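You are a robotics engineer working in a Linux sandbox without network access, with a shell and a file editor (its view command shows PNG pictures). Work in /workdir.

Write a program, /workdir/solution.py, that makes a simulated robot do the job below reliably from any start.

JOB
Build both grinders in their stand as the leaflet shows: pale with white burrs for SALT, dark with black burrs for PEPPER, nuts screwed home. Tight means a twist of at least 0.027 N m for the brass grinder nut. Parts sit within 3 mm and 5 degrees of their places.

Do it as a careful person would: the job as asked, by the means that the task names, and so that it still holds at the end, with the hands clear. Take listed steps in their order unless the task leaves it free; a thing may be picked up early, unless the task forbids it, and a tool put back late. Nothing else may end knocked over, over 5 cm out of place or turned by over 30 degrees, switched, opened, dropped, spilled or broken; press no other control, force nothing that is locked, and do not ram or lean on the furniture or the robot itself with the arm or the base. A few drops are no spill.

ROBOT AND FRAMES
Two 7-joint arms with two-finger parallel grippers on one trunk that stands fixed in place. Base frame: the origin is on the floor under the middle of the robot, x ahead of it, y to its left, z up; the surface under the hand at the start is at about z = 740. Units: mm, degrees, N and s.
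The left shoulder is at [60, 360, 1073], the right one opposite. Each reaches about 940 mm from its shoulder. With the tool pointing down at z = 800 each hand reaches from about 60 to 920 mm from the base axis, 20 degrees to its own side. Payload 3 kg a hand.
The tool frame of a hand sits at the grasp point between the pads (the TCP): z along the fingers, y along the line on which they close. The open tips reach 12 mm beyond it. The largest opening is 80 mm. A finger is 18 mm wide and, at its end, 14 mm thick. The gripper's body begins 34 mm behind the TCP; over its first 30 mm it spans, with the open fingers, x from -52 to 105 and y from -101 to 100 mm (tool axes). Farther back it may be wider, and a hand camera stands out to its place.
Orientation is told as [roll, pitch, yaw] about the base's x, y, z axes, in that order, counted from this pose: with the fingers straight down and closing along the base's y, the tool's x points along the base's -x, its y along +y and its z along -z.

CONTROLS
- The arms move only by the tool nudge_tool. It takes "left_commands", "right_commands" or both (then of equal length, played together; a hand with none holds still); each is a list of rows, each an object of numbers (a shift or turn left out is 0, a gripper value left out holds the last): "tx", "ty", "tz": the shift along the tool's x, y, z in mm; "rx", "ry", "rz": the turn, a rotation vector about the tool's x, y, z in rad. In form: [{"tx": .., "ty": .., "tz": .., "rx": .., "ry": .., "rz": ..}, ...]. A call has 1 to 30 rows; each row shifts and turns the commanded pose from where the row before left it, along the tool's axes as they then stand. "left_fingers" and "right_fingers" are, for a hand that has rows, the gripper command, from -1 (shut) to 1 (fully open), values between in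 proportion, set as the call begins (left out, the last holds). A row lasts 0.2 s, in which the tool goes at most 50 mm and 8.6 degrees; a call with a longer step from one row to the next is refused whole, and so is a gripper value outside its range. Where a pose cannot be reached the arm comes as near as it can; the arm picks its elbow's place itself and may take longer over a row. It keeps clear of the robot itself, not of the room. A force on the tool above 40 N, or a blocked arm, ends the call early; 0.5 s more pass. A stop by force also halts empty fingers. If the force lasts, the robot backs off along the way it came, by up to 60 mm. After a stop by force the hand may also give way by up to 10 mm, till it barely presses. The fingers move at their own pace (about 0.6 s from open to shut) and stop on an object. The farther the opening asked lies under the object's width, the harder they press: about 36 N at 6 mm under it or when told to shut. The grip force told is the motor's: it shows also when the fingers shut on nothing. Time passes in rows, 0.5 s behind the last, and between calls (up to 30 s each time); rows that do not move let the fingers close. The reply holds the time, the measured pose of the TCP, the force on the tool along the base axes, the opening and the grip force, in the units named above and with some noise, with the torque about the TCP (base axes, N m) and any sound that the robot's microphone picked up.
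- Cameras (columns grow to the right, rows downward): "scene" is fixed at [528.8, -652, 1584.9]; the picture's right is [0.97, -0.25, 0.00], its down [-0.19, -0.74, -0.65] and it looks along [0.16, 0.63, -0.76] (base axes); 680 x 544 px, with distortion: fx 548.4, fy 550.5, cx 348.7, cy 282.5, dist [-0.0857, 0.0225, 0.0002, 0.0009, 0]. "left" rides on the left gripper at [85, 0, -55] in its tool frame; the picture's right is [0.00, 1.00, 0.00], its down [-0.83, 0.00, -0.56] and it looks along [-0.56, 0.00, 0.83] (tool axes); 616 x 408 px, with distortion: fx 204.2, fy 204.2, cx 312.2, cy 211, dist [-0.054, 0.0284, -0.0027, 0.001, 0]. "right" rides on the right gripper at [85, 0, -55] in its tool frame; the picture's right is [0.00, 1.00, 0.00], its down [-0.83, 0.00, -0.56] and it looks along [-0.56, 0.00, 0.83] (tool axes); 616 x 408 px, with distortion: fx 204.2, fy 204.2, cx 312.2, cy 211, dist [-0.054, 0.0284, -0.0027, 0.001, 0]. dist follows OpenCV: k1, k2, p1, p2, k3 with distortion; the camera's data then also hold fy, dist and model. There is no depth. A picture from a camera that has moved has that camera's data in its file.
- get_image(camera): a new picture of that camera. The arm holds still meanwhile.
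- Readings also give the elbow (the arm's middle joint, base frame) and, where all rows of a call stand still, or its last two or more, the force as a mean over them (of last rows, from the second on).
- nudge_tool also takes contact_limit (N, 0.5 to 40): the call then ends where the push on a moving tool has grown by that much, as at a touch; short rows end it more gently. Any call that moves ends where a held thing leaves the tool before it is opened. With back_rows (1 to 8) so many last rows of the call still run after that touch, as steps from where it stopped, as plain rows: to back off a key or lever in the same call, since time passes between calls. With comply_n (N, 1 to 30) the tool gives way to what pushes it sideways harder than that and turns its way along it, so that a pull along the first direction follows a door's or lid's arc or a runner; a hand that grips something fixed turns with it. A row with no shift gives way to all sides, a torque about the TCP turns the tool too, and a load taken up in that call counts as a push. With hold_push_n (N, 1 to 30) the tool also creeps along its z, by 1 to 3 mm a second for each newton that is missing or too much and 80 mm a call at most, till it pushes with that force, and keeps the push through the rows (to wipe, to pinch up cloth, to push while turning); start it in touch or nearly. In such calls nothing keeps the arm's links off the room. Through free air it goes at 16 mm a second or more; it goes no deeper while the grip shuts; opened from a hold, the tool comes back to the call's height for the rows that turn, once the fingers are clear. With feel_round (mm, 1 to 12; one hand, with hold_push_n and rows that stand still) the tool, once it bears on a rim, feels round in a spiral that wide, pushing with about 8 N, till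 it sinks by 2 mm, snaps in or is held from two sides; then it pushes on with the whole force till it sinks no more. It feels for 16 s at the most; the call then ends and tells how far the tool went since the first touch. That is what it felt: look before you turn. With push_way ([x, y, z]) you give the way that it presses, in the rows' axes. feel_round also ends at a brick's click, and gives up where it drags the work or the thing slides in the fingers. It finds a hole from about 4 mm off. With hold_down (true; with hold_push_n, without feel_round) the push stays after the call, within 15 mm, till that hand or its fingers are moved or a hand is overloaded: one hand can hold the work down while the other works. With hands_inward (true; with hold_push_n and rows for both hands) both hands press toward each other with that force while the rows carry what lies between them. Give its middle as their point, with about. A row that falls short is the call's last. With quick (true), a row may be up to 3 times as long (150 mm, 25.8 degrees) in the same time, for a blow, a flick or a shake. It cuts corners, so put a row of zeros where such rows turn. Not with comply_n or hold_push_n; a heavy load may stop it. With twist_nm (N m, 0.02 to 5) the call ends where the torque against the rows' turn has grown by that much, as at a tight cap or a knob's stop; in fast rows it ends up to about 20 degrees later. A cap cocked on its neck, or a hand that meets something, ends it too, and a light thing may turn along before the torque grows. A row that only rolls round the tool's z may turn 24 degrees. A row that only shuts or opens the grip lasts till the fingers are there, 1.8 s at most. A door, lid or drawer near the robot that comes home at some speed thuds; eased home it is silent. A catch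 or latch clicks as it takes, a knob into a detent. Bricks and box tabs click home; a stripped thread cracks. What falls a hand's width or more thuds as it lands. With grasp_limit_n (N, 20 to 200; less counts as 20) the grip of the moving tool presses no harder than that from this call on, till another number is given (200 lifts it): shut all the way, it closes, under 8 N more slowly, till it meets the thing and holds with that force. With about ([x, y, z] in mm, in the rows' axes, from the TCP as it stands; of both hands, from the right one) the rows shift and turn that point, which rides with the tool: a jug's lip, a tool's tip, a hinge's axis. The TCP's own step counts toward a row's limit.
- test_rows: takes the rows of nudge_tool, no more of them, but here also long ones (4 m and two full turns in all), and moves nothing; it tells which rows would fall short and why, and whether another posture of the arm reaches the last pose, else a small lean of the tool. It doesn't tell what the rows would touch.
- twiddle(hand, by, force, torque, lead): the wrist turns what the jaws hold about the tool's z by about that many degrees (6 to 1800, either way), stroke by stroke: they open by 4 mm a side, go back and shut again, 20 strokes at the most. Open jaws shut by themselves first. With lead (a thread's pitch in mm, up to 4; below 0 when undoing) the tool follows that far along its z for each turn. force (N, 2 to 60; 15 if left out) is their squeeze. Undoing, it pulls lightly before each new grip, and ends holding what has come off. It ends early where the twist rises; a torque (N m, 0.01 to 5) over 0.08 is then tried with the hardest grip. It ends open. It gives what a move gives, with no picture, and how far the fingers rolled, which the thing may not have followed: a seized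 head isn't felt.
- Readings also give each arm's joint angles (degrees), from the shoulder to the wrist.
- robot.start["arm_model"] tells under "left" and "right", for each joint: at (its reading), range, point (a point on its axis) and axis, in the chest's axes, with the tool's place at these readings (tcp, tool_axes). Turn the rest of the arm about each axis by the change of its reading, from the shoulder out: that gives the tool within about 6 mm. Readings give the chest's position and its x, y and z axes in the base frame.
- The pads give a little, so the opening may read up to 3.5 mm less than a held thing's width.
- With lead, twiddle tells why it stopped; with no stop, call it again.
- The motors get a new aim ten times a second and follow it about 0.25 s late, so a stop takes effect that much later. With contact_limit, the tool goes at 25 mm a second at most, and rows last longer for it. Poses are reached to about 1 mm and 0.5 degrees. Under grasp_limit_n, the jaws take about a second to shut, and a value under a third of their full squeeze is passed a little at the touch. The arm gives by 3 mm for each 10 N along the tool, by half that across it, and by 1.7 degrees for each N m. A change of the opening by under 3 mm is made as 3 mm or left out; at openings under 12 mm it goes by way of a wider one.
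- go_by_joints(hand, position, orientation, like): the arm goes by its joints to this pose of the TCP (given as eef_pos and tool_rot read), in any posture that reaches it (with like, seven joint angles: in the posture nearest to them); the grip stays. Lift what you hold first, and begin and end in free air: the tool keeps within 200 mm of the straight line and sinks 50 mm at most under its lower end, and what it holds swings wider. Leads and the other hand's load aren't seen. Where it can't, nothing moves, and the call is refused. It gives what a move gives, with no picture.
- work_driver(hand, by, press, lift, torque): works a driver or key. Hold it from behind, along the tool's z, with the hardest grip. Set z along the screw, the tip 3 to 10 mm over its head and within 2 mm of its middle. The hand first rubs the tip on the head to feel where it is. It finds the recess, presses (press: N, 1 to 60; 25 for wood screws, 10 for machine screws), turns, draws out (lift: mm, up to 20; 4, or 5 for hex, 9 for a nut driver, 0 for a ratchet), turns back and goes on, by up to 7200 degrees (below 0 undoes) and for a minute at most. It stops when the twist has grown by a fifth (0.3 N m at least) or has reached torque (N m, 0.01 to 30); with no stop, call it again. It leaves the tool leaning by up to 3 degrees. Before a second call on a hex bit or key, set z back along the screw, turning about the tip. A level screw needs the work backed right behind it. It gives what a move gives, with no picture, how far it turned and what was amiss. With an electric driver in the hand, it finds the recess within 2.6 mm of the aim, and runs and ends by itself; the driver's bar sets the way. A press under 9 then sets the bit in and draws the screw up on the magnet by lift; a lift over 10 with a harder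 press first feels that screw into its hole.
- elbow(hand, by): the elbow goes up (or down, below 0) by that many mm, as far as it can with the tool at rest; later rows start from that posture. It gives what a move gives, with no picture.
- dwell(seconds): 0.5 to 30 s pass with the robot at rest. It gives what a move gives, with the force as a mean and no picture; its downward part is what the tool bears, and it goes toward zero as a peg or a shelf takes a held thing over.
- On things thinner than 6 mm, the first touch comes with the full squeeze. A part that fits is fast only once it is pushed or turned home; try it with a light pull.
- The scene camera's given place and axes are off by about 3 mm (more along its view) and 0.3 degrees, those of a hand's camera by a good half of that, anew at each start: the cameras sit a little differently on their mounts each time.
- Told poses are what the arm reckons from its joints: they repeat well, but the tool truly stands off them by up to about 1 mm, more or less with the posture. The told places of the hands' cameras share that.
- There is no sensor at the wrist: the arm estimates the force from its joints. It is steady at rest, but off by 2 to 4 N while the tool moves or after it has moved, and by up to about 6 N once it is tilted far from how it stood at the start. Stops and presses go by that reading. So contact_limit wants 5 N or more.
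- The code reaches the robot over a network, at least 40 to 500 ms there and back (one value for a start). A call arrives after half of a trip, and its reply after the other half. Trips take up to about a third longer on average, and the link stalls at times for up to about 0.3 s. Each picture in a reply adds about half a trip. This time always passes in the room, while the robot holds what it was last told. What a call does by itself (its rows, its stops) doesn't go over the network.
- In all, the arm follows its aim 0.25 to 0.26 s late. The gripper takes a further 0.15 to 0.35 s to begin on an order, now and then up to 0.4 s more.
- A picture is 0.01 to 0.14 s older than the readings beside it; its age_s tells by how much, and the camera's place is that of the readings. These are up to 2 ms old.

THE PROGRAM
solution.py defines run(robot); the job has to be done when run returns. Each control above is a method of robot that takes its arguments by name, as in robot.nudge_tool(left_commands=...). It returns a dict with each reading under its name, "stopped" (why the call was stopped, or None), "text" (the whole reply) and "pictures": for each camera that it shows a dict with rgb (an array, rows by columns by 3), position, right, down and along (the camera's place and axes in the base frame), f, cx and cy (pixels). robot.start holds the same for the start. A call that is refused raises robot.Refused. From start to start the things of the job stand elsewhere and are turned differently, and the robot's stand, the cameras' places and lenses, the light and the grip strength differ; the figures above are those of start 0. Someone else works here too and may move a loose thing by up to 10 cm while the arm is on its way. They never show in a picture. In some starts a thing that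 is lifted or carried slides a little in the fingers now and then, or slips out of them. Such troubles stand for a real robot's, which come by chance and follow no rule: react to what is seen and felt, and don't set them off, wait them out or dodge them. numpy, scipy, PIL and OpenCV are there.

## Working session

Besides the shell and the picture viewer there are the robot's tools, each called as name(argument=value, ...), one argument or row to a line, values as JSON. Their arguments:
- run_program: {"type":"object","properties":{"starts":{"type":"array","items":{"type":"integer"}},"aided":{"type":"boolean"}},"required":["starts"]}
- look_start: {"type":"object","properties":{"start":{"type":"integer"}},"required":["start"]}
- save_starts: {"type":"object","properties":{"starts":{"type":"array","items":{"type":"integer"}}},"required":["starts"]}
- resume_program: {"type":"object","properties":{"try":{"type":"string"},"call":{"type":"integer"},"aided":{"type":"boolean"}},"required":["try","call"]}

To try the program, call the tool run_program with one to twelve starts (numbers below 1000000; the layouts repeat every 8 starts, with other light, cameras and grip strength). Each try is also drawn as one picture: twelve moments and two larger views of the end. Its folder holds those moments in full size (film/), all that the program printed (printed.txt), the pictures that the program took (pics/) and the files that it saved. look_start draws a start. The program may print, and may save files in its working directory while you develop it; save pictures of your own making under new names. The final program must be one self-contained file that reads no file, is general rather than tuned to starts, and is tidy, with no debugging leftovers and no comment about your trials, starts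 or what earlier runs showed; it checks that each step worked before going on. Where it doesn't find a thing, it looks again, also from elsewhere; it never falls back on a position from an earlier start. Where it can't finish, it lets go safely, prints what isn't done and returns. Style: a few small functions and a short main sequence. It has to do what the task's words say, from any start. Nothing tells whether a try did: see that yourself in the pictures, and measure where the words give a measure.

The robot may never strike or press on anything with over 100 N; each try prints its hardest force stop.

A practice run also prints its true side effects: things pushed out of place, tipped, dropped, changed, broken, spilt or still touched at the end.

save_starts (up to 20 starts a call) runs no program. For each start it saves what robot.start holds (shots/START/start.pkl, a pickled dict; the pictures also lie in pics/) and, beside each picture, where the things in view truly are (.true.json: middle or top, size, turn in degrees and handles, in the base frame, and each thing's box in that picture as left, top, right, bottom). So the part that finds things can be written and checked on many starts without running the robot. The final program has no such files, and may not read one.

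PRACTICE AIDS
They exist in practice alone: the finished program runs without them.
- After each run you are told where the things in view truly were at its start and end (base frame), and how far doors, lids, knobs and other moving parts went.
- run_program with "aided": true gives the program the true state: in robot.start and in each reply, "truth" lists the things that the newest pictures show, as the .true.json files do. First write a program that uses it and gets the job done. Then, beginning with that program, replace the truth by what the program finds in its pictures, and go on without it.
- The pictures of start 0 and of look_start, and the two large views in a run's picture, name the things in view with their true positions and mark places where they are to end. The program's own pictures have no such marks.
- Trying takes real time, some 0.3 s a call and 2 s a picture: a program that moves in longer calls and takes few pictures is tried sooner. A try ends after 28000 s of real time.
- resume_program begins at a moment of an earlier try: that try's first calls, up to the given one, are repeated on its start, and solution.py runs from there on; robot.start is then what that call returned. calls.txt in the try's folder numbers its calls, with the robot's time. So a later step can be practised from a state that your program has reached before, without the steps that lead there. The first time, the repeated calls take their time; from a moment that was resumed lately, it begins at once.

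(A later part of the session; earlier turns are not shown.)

run_program(
  starts=[4],
  aided=true,
)

```text
start 4: the program ran to its end; ended at 59 s after 105 calls; force stops 0; side effects: none; picture: runs/022_start4/film.png
truly, at the start (base frame, mm): grinder stand middle [796.0, -43.0, 751.0], turned -113.0 degrees; grinder foot middle [697.0, 143.0, 751.0], turned -89.0 degrees; white burr shaft middle [864.0, -289.0, 818.0], turned -91.0 degrees; white burr ring middle [633.0, 185.0, 749.0], turned -94.0 degrees; grinder spring middle [670.0, 89.0, 751.0], turned -66.0 degrees; pale grinder body middle [945.0, 264.0, 785.0], turned -91.0 degrees; pale grinder crown middle [748.0, 289.0, 759.0], turned -101.0 degrees; grinder foot middle [655.0, -128.0, 751.0], turned -99.0 degrees; black burr shaft middle [866.0, -219.0, 818.0], turned -91.0 degrees; black burr ring middle [643.0, -224.0, 749.0], turned -97.0 degrees; grinder spring middle [684.0, -191.0, 751.0], turned -88.0 degrees; dark grinder body middle [855.0, 250.0, 785.0], turned -78.0 degrees; dark grinder crown middle [743.0, -258.0, 759.0], turned -68.0 degrees; brass grinder nut middle [791.0, 399.0, 748.0], turned -122.0 degrees; brass grinder nut middle [640.0, -279.0, 748.0], turned -94.0 degrees
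truly, at the end (base frame, mm): grinder stand middle [796.0, -43.0, 751.0], turned -113.0 degrees; grinder foot middle [697.0, 143.0, 751.0], turned -89.0 degrees; white burr shaft middle [864.0, -289.0, 818.0], turned -91.0 degrees; white burr ring middle [633.0, 185.0, 749.0], turned -94.0 degrees; grinder spring middle [670.0, 89.0, 751.0], turned -66.0 degrees; pale grinder body middle [945.0, 264.0, 785.0], turned -91.0 degrees; pale grinder crown middle [748.0, 289.0, 759.0], turned -101.0 degrees; grinder foot middle [655.0, -128.0, 751.0], turned -99.0 degrees; black burr shaft middle [866.0, -219.0, 818.0], turned -91.0 degrees; black burr ring middle [643.0, -224.0, 749.0], turned -97.0 degrees; grinder spring middle [684.0, -191.0, 751.0], turned -88.0 degrees; dark grinder body middle [855.0, 250.0, 785.0], turned -78.0 degrees; dark grinder crown middle [743.0, -258.0, 759.0], turned -68.0 degrees; brass grinder nut middle [791.0, 399.0, 748.0], turned -122.0 degrees; brass grinder nut middle [640.0, -279.0, 748.0], turned -94.0 degrees; grinder leaflet middle [1072.0, -3.0, 873.0], turned -87.0 degrees
truly, parts that move: pizza box lid flap turns from 90 (shut) to 0 (open) degrees: 0 at the start, 0 to 0 on the way, 0 at the end
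39.   74.  -59.   27. -148.] [ 0.9  0.9  0.5 -0.   0. ] 645 [(-40, 668), (-30, 658), (30, 658), (40, 668), (50, 681), (60, 697), (70, 716)]
      >> ['left hand out of reach, approached as far as the arm can: row 10 (row 10: the arm is stretched; short by 1.0 mm and 6.0 degrees)']
      >> ['left hand out of reach, approached as far as the arm can: row 1 (row 1: the arm is stretched; short by 1.0 mm and 5.0 degrees)']
-10 [  22.   72.   26.   26.  -44.   78. -106.] [  -2.2    2.9   28.7 -117.2   29. ] 714 []
      >> ['left hand out of reach, approached as far as the arm can: row 1 (row 1: the arm is stretched; short by 1.0 mm and 6.0 degrees)']
      >> ['left hand out of reach, approached as far as the arm can: row 1 (row 1: the arm is stretched; short by 2.0 mm and 6.0 degrees)']
-15 [  22.   72.   25.   26.  -42.   78. -104.] [  -3.4    3.8   28.8 -115.7   34. ] 697 []
      >> ['left hand out of reach, approached as far as the arm can: row 1 (row 1: the arm is stretched; short by 1.0 mm and 6.0 degrees)']
      >> ['left hand out of reach, approached as far as the arm can: row 1 (row 1: the arm is stretched; short by 2.0 mm and 6.0 degrees)']
-20 [  22.   72.   25.   26.  -42.   78. -104.] [  -4.4    3.9   28.6 -114.6   38.6] 682 []
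      >> ['left hand out of reach, approached as far as the arm can: row 1 (row 1: the arm is stretched; short by 2.0 mm and 6.0 degrees)']
      >> ['left hand out of reach, approached as far as the arm can: row 1 (row 1: the arm is stretched; short by 1.0 mm and 3.0 degrees)']
      >> ['left hand out of reach, approached as far as the arm can: row 1 (row 1: the arm is stretched; short by 3.0 mm and 6.0 degrees)']
      >> ['left hand out of reach, approached as far as the arm can: row 1 (row 1: the arm is stretched; short by 2.0 mm and 6.0 degrees)']
      >> ['left hand out of reach, approached as far as the arm can: row 1 (row 1: the arm is stretched; short by 3.0 mm and 6.0 degrees)']
      >> ['left hand out of reach, approached as far as the arm can: row 1 (row 1: the arm is stretched; short by 2.0 mm and 5.0 degrees)']
      settle 4 [  42.4   -8.9   26.6 -105.4   17.5]
{'rz': 0.41, 'tz': 0.05} 2.299999999999997 [  42.6   -8.6   25.7 -221.4   -7.1] [  21.   72.   30.   27.  -46.   82. -210.]
[42.7 -8.4 25.9 16.1 -9.2] [ 28.  73.   7.  22. -23.  81.  21.]
{'rz': 0.41} 2.0 [  43.1   -8.2   26.1 -221.2   -6.9] [  21.   71.   28.   28.  -43.   81. -210.]
[42.9 -9.5 25.5 16.2 -9.4] [ 27.  73.   8.  22. -24.  81.  21.]
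```

```bash
cd /workdir && head -8 runs/022_start4/printed.txt | cut -c1-250; cat dev/kin.py | head -60
```

```text
15 [  12.   62.   26.   54.  -27.   54. -170.] [ 0.  -0.2  0.2 -0.   0. ] 697 [(-40, 710), (-30, 704), (30, 704), (40, 710), (50, 716)]
25 [   8.   56.   25.   68.  -31.   36. -165.] [ 0.1  0.  -0.4  0.  -0.1] 668 [(-40, 687), (-30, 679), (30, 679), (40, 687), (50, 697), (60, 709), (70, 723)]
   at -40 [  0.1   0.4   0.1 -40.2   0. ] [  -8.   72.   59.   59.  -46.   52. -209.]
   at 50 [-0.7  0.4 -0.7 50.3 -0.2] [  15.   63.   28.   52.  -51.   61. -107.]
35 [  -3.   59.   39.   74.  -59.   27. -148.] [ 0.9  0.9  0.5 -0.   0. ] 645 [(-40, 668), (-30, 658), (30, 658), (40, 668), (50, 681), (60, 697), (70, 716)]
      >> ['left hand out of reach, approached as far as the arm can: row 10 (row 10: the arm is stretched; short by 1.0 mm and 6.0 degrees)']
      >> ['left hand out of reach, approached as far as the arm can: row 1 (row 1: the arm is stretched; short by 1.0 mm and 5.0 degrees)']
-10 [  22.   72.   26.   26.  -44.   78. -106.] [  -2.2    2.9   28.7 -117.2   29. ] 714 []
import numpy as np, pickle
from scipy.spatial.transform import Rotation as Rot
R0=np.diag([-1.,1,-1])
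class Kin:
    def __init__(s,m,chest):
        s.at=np.radians(m['at']); s.lim=np.radians(m['range']); s.pt=np.array(m['point'])+chest
        s.ax=np.array(m['axis']); s.ax/=np.linalg.norm(s.ax,axis=1)[:,None]; s.tcp=np.array(m['tcp'])+chest
        s.R=np.array(m['tool_axes']).T
    def fk(s,q):
        R=np.eye(3);t=np.zeros(3);P=[];A=[]
        Rs=Rot.from_rotvec(s.ax*(q-s.at)[:,None]).as_matrix()
        for i in range(7):
            P.append(R@s.pt[i]+t);A.append(R@s.ax[i])
            t=t+R@(s.pt[i]-Rs[i]@s.pt[i]);R=R@Rs[i]
        return R@s.tcp+t,R@s.R,np.array(P),np.array(A)
    def ik(s,p,R,q0,n=60):
        q=q0.copy()
        for _ in range(n):
            pp,RR,P,A=s.fk(q)
            e=np.r_[(p-pp)/300,Rot.from_matrix(R@RR.T).as_rotvec()]
            if np.linalg.norm(e)<3e-4: break
            J=np.r_[np.cross(A,pp-P).T/300,A.T]
            d=J.T@np.linalg.solve(J@J.T+1e-3*np.eye(6),e)
            d*=min(1,0.3/np.abs(d).max())
            q=np.clip(q+d,s.lim[:,0],s.lim[:,1])
        return q,np.linalg.norm(e)*300
def tool(tilt,head,flip):
    """fingers lean by tilt toward heading head; flip: camera on far/top side"""
    return Rot.from_euler('ZY',[head,-tilt],degrees=True).as_matrix()@R0@(np.diag([-1.,-1,1]) if flip else np.eye(3))
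if __name__=='__main__':
    s=pickle.load(open('/workdir/shots/0/start.pkl','rb'))
    K={h:Kin(s['arm_model'][h],np.array([0,0,1073.])) for h in ('left','right')}
    np.set_printoptions(precision=0,suppress=True,linewidth=200)
    for h,p in [('left',(815,1,900)),('left',(815,1,790)),('left',(795,-95,900)),('left',(795,-95,830)),('left',(945,264,810)),('left',(945,264,940)),('left',(620,236,757)),('right',(903,-173,880)),('right',(815,50,900)),('right',(600,-200,757)),('right',(740,-390,757))]:
      for tilt in (0,15,30,45,57,75):
        for head in (0,np.degrees(np.arctan2(p[1]-(360 if h=='left' else -360),p[0]-60))):
          k=K[h];q0=k.at.copy();q0[6]=-np.pi*.9
          q,e=k.ik(np.array(p,float),tool(tilt,head,1),q0,200)
          print(h,p,tilt,round(head),np.degrees(q),round(e,1),end='   |  ')
        print()
```

```bash
cd /workdir && grep -n -A75 "plan nut 0" runs/018*/printed.txt | cut -c1-330 | grep -v "settle\|inhand" | sed -n '4,52p'
```

```text
166-    down t 505.4 [756.9  16.7 914.4 -26.   15.1] F [ 1.  -0.2 -0.1] w 19.0 j [   6.   47.   26.   81.  -27.   43. -166.]
167-    height error -0.5
169-    turn0 t 520.1 [755.9  17.1 915.5 153.5  -0.1] F [ 1.4 -0.8  1.3] w 34.2 j [26. 53. -0. 60.  0. 67. -0.]
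170-       nut ([758.0, 16.0, 906.0], 'yaw', -156.0, 'tilt', 0, [897.0, 914.0]) crown ([758.0, 17.0, 872.0], 'yaw', -93.0, 'tilt', 0, [853.0, 892.0])
171-      >> ['fingers rolled: 920.0', 'strokes: 6']
172-    turn t 581.1 [755.7  17.8 914.5 -46.4   0.3] F [-0.5 -0.2 -1.7] w 31.3 j [   8.   57.   32.   60.  -29.   70. -189.]
173-       nut ([758.0, 16.0, 904.0], 'yaw', 5.0, 'tilt', 0, [895.0, 913.0]) crown ([758.0, 16.0, 872.0], 'yaw', 157.0, 'tilt', 0, [853.0, 892.0])
174-      >> ['fingers rolled: 900.0', 'strokes: 6']
175-    turn t 649.5 [753.4  16.8 914.5 -46.7   0.4] F [-0.5  1.2 -2.1] w 31.3 j [   8.   56.   32.   62.  -30.   68. -188.]
176-       nut ([758.0, 16.0, 902.0], 'yaw', -172.0, 'tilt', 0, [894.0, 911.0]) crown ([758.0, 16.0, 872.0], 'yaw', 75.0, 'tilt', 0, [853.0, 892.0])
178-      test_rows right hand would fall short: row 4, 5, 6 (row 4: the arm would meet the other arm; short by 101.0 mm and 48.0 degrees; another posture of the arm reaches the last pose)
179-   rows ok False
180-    pre t 666.8 [ 668.7   60.4  941.6 -206.3  -83.8] F [-1.6 -1.2 -3. ] w 77.5 j [ 99.  81. -74.  96. -24.  32. 113.]
182-    at t 672.3 [ 748.1   20.5  872.9 -206.5  -83.7] F [-2.2  0.2 -1.7] w 77.5 j [ 84.  90. -72.  83. -22.  30. 116.]
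183-    holds t 675.5 [ 748.1   20.7  872.8 -206.5  -83.7] F [-1.8  0.1 -1.8] w 50.0 j [ 84.  90. -72.  83. -22.  30. 116.]
184-      >> ['fingers rolled: 50.0', 'strokes: 1']
185-    tight t 682.3 [755.5  17.4 912.  103.7  -0.2] F [ 0.2 -0.9 -1.5] w 31.1 j [ 20.  54.  10.  60.  -9.  67. -47.]
186-       nut ([758.0, 15.0, 902.0], 'yaw', 139.0, 'tilt', 0, [894.0, 911.0]) crown ([758.0, 15.0, 873.0], 'yaw', 75.0, 'tilt', 0, [853.0, 892.0])
187-      >> ['fingers rolled: 50.0', 'strokes: 1']
188-    tight t 691.2 [756.   16.9 910.9 103.7  -0. ] F [-0.2  0.4 -2.2] w 31.3 j [ 20.  54.  10.  60.  -9.  67. -46.]
189-       nut ([758.0, 15.0, 902.0], 'yaw', 89.0, 'tilt', 0, [893.0, 911.0]) crown ([758.0, 15.0, 873.0], 'yaw', 75.0, 'tilt', 0, [853.0, 892.0])
190-      >> ['fingers rolled: 50.0', 'strokes: 1']
191-    tight t 699.9 [756.7  16.4 911.  103.8   0.3] F [-1.2 -0.3 -0.8] w 31.1 j [ 20.  54.  10.  59.  -9.  68. -46.]
192-       nut ([758.0, 15.0, 902.0], 'yaw', 40.0, 'tilt', 0, [893.0, 910.0]) crown ([758.0, 15.0, 873.0], 'yaw', 75.0, 'tilt', 0, [853.0, 892.0])
193-      >> ['fingers rolled: 50.0', 'strokes: 1']
194-    tight t 708.7 [755.8  17.1 912.1 103.9   0. ] F [-0.4  1.2 -1.4] w 31.1 j [ 20.  54.  11.  60.  -9.  67. -46.]
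195-       nut ([758.0, 15.0, 902.0], 'yaw', -9.0, 'tilt', 0, [893.0, 910.0]) crown ([758.0, 15.0, 873.0], 'yaw', 75.0, 'tilt', 0, [853.0, 892.0])
196-      >> ['fingers rolled: 50.0', 'strokes: 1']
197-    tight t 717.4 [756.   16.6 911.5 103.7  -0.1] F [-0.2 -0.1  0.8] w 31.3 j [ 20.  54.  11.  60. -10.  67. -46.]
198-       nut ([758.0, 15.0, 902.0], 'yaw', -59.0, 'tilt', 0, [893.0, 910.0]) crown ([758.0, 15.0, 873.0], 'yaw', 75.0, 'tilt', 0, [853.0, 892.0])
199-      >> ['fingers rolled: 50.0', 'strokes: 1']
200-    tight t 726.3 [755.9  17.  911.5 104.    0.1] F [ 0.   0.1 -1.7] w 31.1 j [ 20.  54.  11.  60. -10.  67. -46.]
201-       nut ([758.0, 15.0, 902.0], 'yaw', -108.0, 'tilt', 0, [893.0, 910.0]) crown ([758.0, 15.0, 873.0], 'yaw', 75.0, 'tilt', 0, [853.0, 892.0])
202-      >> ['fingers rolled: 50.0', 'strokes: 1']
203-    tight t 735.3 [756.3  16.9 911.4 103.8  -0.1] F [-0.6  0.8 -0.5] w 31.3 j [ 20.  54.  11.  60. -10.  67. -46.]
204-       nut ([758.0, 15.0, 901.0], 'yaw', -157.0, 'tilt', 0, [893.0, 910.0]) crown ([758.0, 15.0, 873.0], 'yaw', 75.0, 'tilt', 0, [853.0, 892.0])
205-      >> ['fingers rolled: 50.0', 'strokes: 1']
206-    tight t 744.5 [756.4  17.  910.7 103.6   0. ] F [ 0.5 -0.6 -2.1] w 31.3 j [ 20.  54.  11.  60. -10.  67. -46.]
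207-       nut ([758.0, 15.0, 901.0], 'yaw', 153.0, 'tilt', 0, [893.0, 910.0]) crown ([758.0, 15.0, 873.0], 'yaw', 75.0, 'tilt', 0, [853.0, 892.0])
208-      >> ['fingers rolled: 50.0', 'strokes: 1']
209-    tight t 753.5 [756.   16.6 910.9 103.8   0.1] F [-0.5  1.2 -0.8] w 30.9 j [ 20.  54.  12.  60. -10.  67. -46.]
210-       nut ([758.0, 15.0, 901.0], 'yaw', 103.0, 'tilt', 0, [893.0, 910.0]) crown ([758.0, 15.0, 873.0], 'yaw', 75.0, 'tilt', 0, [853.0, 892.0])
211-      >> ['fingers rolled: 50.0', 'strokes: 1']
212-    tight t 762.2 [755.8  16.5 912.6 104.   -0. ] F [-0.9  0.7 -0.5] w 31.3 j [ 20.  54.  12.  60. -10.  67. -46.]
213-       nut ([758.0, 15.0, 901.0], 'yaw', 54.0, 'tilt', 0, [893.0, 910.0]) crown ([758.0, 15.0, 872.0], 'yaw', 75.0, 'tilt', 0, [853.0, 892.0])
214-      >> ['fingers rolled: 50.0', 'strokes: 1']
215-    tight t 771.8 [757.   17.1 911.6 103.3  -0.1] F [ 0.1 -1.3 -2.5] w 31.3 j [ 19.  54.  12.  60. -10.  67. -46.]
216-       nut ([758.0, 15.0, 901.0], 'yaw', 4.0, 'tilt', 0, [892.0, 910.0]) crown ([758.0, 15.0, 873.0], 'yaw', 75.0, 'tilt', 0, [853.0, 892.0])
217-      >> ['fingers rolled: 2.0', 'strokes: 2', 'stopped: the twist at the wrist rose to the torque asked for']
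```

```bash
cd /workdir; ls; ls dev; cat dev/see.py
```

```text
dev
pics
runs
shots
solution.py
start0
aided.py
aided2.py
base.py
cal.py
data.py
ds.py
geo.py
k2.py
kin.py
layouts.pkl
mont.py
motion.py
plan0.py
probe.py
prof.py
see.py
surv.py
sv.py
import itertools
from typing import NamedTuple

import cv2
import numpy as np
from scipy.spatial.transform import Rotation

TABLE = 740.0
X, Y, Z, ROLL, PITCH, YAW = np.eye(6)

# Half sections of the round parts: (radius, height), up the outside and down the bore.
PROFILE = {
    'foot': [(27, 0), (27, 16), (21, 16), (21, 22), (18, 22), (18, 16), (5, 16), (5, 0)],
    'shaft': [(4, 0), (4, 14), (12, 14), (7.4, 29), (3.8, 29), (3.8, 131), (3, 131), (3, 142), (0, 142)],
    'ring': [(16.6, 0), (16.6, 18), (13.2, 18), (13.2, 0)],
    'spring': [(7, 0), (7, 22), (5.4, 22), (5.4, 0)],
    'body': [(27, 0), (27, 19), (21.5, 46), (21.5, 57), (25, 80), (24.5, 90), (12.5, 90), (12.5, 0)],
    'crown': [(10, 0), (10, 7), (20.5, 7), (26.7, 17.7), (26.7, 27), (23.8, 32), (14.4, 39), (4.5, 39), (4.5, 0)],
    'nut': [(5, 0), (5, 4.5), (10, 4.5), (10, 13.7), (6.8, 17), (0, 17)],
}

# Colours against the table top: (lightness, warmth, yellowness).
TINT = {
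    'table': (-0.15, -0.02, 0), 'stand': (0.09, 0.34, -0.01), 'block': (-0.4, 0.92, 0.04), 'steel': (0.02, 0.25, -0.03),
    'white': (0.25, 0.3, -0.01), 'black': (-1.9, -0.1, -0.02), 'dusky': (-1.15, 0.15, -0.03),
    'pale': (-0.05, 0.75, 0.05), 'dark': (-0.85, 0.65, -0.07), 'brass': (-0.2, 1.2, 0.24),
}

# How each part looks from above: rings of (inner radius, outer radius, colour).
LOOKS = {
    'foot': 2 * [[(7, 25, 'steel'), (20, 26, 'solid'), (30, 35, 'table')]],
    'shaft': [[(0, 9, burr), (16, 22, 'block')] for burr in ('white', 'dusky')],
    'ring': [[(0, 8, 'dusky'), (13, 16, 'white'), (20, 25, 'table')], [(0, 12, 'black'), (20, 25, 'table')]],
    'spring': 2 * [[(0, 5, 'dusky'), (9, 15, 'table')]],
    'body': [[(0, 22, wood), (22, 27, 'solid'), (31, 36, 'table')] for wood in ('pale', 'dark')],
    'crown': [[(0, 22, wood), (22, 27, 'solid'), (30, 35, 'table')] for wood in ('pale', 'dark')],
    'nut': 2 * [[(0, 7, 'brass'), (13, 18, 'table')]],
}
CELL = 2.0
GRID = np.stack(np.meshgrid(np.arange(560, 1060, CELL), np.arange(-540, 540, CELL), TABLE + 18, indexing='ij'), -1)[:, :, 0]


def turn(degrees):
    return Rotation.from_euler('z', degrees, degrees=True).as_matrix()


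def hand_boxes(opening):
    """Fingertips, finger bases, palm, fittings, camera and wrist as (low, high) corners in the tool frame."""
    gap = opening / 2
    finger = np.array([[(-10, gap, -8), (9, gap + 14, 12)], [(-11, gap + 6, -34), (11, gap + 27, -8)]])
    rest = [[(-22, -103, -65), (22, 103, -34)], [(-31, -103, -103), (31, 103, -65)], [(-52, -17, -73), (-28, 17, -37)],
            [(78, -15, -78), (110, 15, -43)], [(30, -6, -90), (80, 6, -60)], [(-45, -92, -175), (45, 92, -103)],
            [(-75, -75, -260), (75, 75, -175)]]
    return np.vstack([finger, np.sort(finger * [1, -1, 1], axis=1), rest])


class View:
    """A picture of a hand camera, with the place of the hand that took it."""

    def __init__(self, picture, tcp, axes, opening, offset):
        self.picture, self.tcp, self.axes, self.opening = picture, tcp, axes, opening
        self.eye = np.array(picture['position']) + axes @ offset
        self.frame = np.array([picture['right'], picture['down'], picture['along']])
        image = cv2.GaussianBlur(picture['rgb'].astype(np.float32), (0, 0), 0.6) + 3
        blueness = image[..., 2] / image[..., 0]
        self.image = image / np.median(image[blueness >= np.quantile(blueness, 0.7)], axis=0)

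    def project(self, points):
        p, (k1, k2, p1, p2, k3) = self.picture, self.picture['dist']
        local = (points - self.eye) @ self.frame.T
        x, y = np.moveaxis(local[..., :2] / np.maximum(local[..., 2:], 1), -1, 0)
        r2 = x * x + y * y
        bend = 1 + r2 * (k1 + r2 * (k2 + r2 * k3)) + 2 * (p1 * y + p2 * x)
        return np.stack([(x * bend + p2 * r2) * p['f'] + p['cx'], (y * bend + p1 * r2) * p['fy'] + p['cy']], -1)

    def shows(self, points):
        """Which points lie in the picture, and not behind the fingers or the palm."""
        pixels = self.project(points)
        seen = ((pixels > 4) & (pixels < np.array(self.image.shape[1::-1]) - 5)).all(-1)
        eye, ray = (self.eye - self.tcp) @ self.axes, (points - self.eye) @ self.axes + 1e-9
        for low, high in hand_boxes(self.opening)[:5]:
            a, b = (low - self.opening / 40 - eye) / ray, (high + self.opening / 40 - eye) / ray
            seen &= np.minimum(a, b).max(-1).clip(0) > np.maximum(a, b).min(-1).clip(max=1)
        return seen

    def colour(self, pixels):
        return cv2.remap(self.image, pixels.astype(np.float32), None, cv2.INTER_LINEAR)

    def tint(self, points):
        mix = [[1 / 3, 1, -0.5], [1 / 3, 0, 1], [1 / 3, -1, -0.5]]
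        return np.log(self.colour(self.project(points)).clip(0.01)) @ mix


def likeness(tints, name):
    spread = np.add((0.45, 0.12, 0.07), 0.12 * np.abs(TINT[name]))
    return np.exp(-0.5 * (((tints - TINT[name]) / spread) ** 2).sum(-1))


def segments(*corners):
    """Edge samples (point, direction) along a chain of straight lines."""
    edges = []
    for a, b in itertools.pairwise(np.array(corners, float)):
        length = np.linalg.norm(b - a)
        along = np.arange(0.5, length, max(1.2, length / 60))[:, None] / length
        edges.append(np.c_[a + along * (b - a), 0 * along + (b - a) / length])
    return np.vstack(edges)


def outline(profile, eye):
    """Edge samples (point, direction) on the silhouette and the creases of a round part, as seen from eye."""
    shape = np.array([(0, 0), *profile], float)
    angle = np.linspace(0, 2 * np.pi, 72, endpoint=False)
    outward = np.c_[np.cos(angle), np.sin(angle), 0 * angle]
    around = np.cross([0, 0, 1], outward)
    points = shape[:, :1, None] * outward + shape[:, 1:, None] * [0, 0, 1]
    normal = np.cross(around, np.diff(points, axis=0))
    normal /= np.linalg.norm(normal, axis=-1, keepdims=True)
    facing = ((eye - points[:-1]) * normal).sum(-1) > 0
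    sharp = (normal[1:] * normal[:-1]).sum(-1) < 0.5
    thinned = np.arange(72) % np.where(shape[1:-1, :1] < 0.4 * shape[:, 0].max(), 2, 1) == 0
    i, j = np.nonzero(thinned & ((facing[1:] != facing[:-1]) | (facing[1:] & sharp)))
    sides = [segments(*points[k + 1:k + 3, n]) for k, n in np.argwhere(facing[1:] != np.roll(facing[1:], 1, 1))]
    edges = np.vstack([np.c_[points[i + 1, j], around[j]], *sides])
    solid = cv2.fillPoly(np.zeros((400, 80), np.uint8), [np.int32(2 * shape[1:] + 0.5)], 1)
    ray = eye - edges[:, :3]
    path = edges[:, :3] + np.arange(1, 90)[:, None, None] * ray / np.linalg.norm(ray, axis=1)[:, None]
    cells = np.float32(2 * np.dstack([np.hypot(path[..., 0], path[..., 1]), path[..., 2]]))
    return edges[~cv2.remap(cv2.erode(solid, np.ones((3, 3))), cells, None, cv2.INTER_NEAREST).any(0)]


def contrast(view, edges, base, moves, soft=0.25):
    """For each small move (shift, turn) of the edges about base, how plainly the picture shows each edge sample."""
    if len(edges) < 10:
        return np.zeros((len(moves), 0))
    run = view.project(base + edges[:, :3] + edges[:, 3:]) - view.project(base + edges[:, :3])
    across = 0.8 * run[:, ::-1] * [1, -1] / np.linalg.norm(run, axis=1)[:, None]
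    turned = edges[:, :3] @ Rotation.from_rotvec(-moves[:, 3:], degrees=True).as_matrix()
    pixels = view.project(base + turned + moves[:, None, :3])
    step = np.linalg.norm(view.colour(pixels + across) - view.colour(pixels - across), axis=-1)
    return step / (step + soft)


def search(score, ways, steps):
    """The best mix of the given ways, each used between -1 and 1 times, and its score."""
    grid = np.array(list(itertools.product(np.linspace(-1, 1, 2 * steps + 1), repeat=len(ways)))) @ ways
    near = np.array(list(itertools.product((0, -1, 1), repeat=len(ways)))) @ ways / steps
    best = grid[score(grid).argmax()]
    for size in 0.7 ** np.arange(2, 10):
        values = score(best + size * near)
        best = best + size * near[values.argmax()]
    return best, values.max()


def fit(views, edges_for, base, ways, steps=8):
    """The move that lays a thing's edges best on the pictures, and how well (0 to 1)."""
    models = [(view, edges_for(view.eye - base)) for view in views]
    models = [(view, edges[view.shows(base + edges[:, :3])]) for view, edges in models]

    def score(moves):
        marks = np.hstack([contrast(view, edges, base, moves) for view, edges in models])
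        return marks.sum(1) / max(marks.shape[1], 40)

    return search(score, np.array(ways), steps)


def locate(views, kind, base, ways, steps=8):
    move, quality = fit(views, lambda eye: outline(PROFILE[kind], eye), base, ways, steps)
    return base + move[:3], quality


def camera_offset(view):
    """How far the camera sits off its told place, in the tool frame, from where it sees the finger pads."""
    pad = np.array([(8.5, 2, 9.3), (8.5, 9.5, 9.3), (8.5, 9.5, -4.8), (-10.6, 9.5, -4.8), (-10.6, 0, -4.8)])
    pad[:, 1] += view.opening / 2
    edges = np.vstack([segments(*(pad * [1, side, 1]) @ view.axes.T) for side in (1, -1)])
    move, _ = search(lambda moves: contrast(view, edges, view.tcp, moves, 0.6).mean(1), 7 * np.array([X, Y, Z]), 9)
    return -move[:3] @ view.axes


def plan_view(views):
    """The table from straight above: a map for each colour. A cell is bare table if any one picture shows it so."""
    layers = []
    for view in views:
        ray = GRID - view.eye
        seen = view.shows(GRID) & (np.hypot(ray[..., 0], ray[..., 1]) < -1.05 * ray[..., 2])
        layers.append(np.where(seen[..., None], view.tint(GRID), np.nan))
    layers = np.ma.masked_invalid(layers)
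    tints = np.ma.median(layers, axis=0).filled(0)
    plan = {name: likeness(tints, name) for name in TINT}
    plan['table'] = 1.0 * (likeness(layers, 'table').max(0).filled(1) > 0.3)
    plan['solid'] = 1 - plan['table']
    return plan


def match(plan, patches):
    """How well each cell fits the middle of a pattern of (mask, colour) patches."""
    return np.prod([cv2.filter2D(plan[tint], -1, mask / mask.sum()).clip(0) for mask, tint in patches], axis=0)


def fit_stand(views, middle, yaw):
    rim = segments(*[turn(yaw) @ (105 * u, 44 * v, 22) for u, v in ((1, 1), (-1, 1), (-1, -1), (1, -1), (1, 1))])
    move, quality = fit(views, lambda eye: rim, middle, [5 * X, 5 * Y, 3 * YAW], 4)
    return middle + move[:3], yaw + move[5], quality


def find_stand(views, plan):
    """The stand's middle, the direction from its SALT pocket (white dot) to its PEPPER pocket, and the fit."""
    cells = np.stack(np.mgrid[-64:65, -64:65], -1) * CELL
    found = []
    for yaw in range(0, 180, 4):
        u, v = np.moveaxis(abs(cells @ turn(yaw)[:2, :2]), -1, 0)
        beyond = np.maximum(u - 105, v - 44)
        score = match(plan, [((beyond < -2) & (np.hypot(u - 50, v) > 31), 'stand'), (abs(beyond - 7) < 4, 'table')])
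        found.append((score.max(), yaw, score.argmax()))
    _, yaw, cell = max(found)
    middle, yaw, quality = fit_stand(views, np.r_[GRID.reshape(-1, 3)[cell, :2], TABLE], yaw)

    def marks(yaw):
        dots = middle + np.array([[(-92, -31, 22), (92, -31, 22)]]) @ turn(yaw).T
        return sum((view.tint(dots)[..., 0] @ [1, -1]).sum() for view in views if view.shows(dots).all())

    return middle, max((yaw, yaw - 180), key=marks), quality


def sightings(views, plan, kind, i):
    """The likeliest places of a loose part, as (merit, place of its underside)."""
    radius = np.hypot(*np.mgrid[-22:23, -22:23]) * CELL
    score = match(plan, [((radius >= inner) & (radius <= outer), tint) for inner, outer, tint in LOOKS[kind][i]])
    for _ in range(4):
        cell = np.unravel_index(score.argmax(), score.shape)
        near = sorted(views, key=lambda view: np.linalg.norm(view.eye - GRID[cell]))[:4]
        base, quality = locate(near, kind, np.r_[GRID[cell][:2], TABLE + 7 * (kind == 'shaft')], [7 * X, 7 * Y], 5)
        yield score[cell], quality, base
        score[np.linalg.norm(GRID - GRID[cell], axis=-1) < 25] = 0
```

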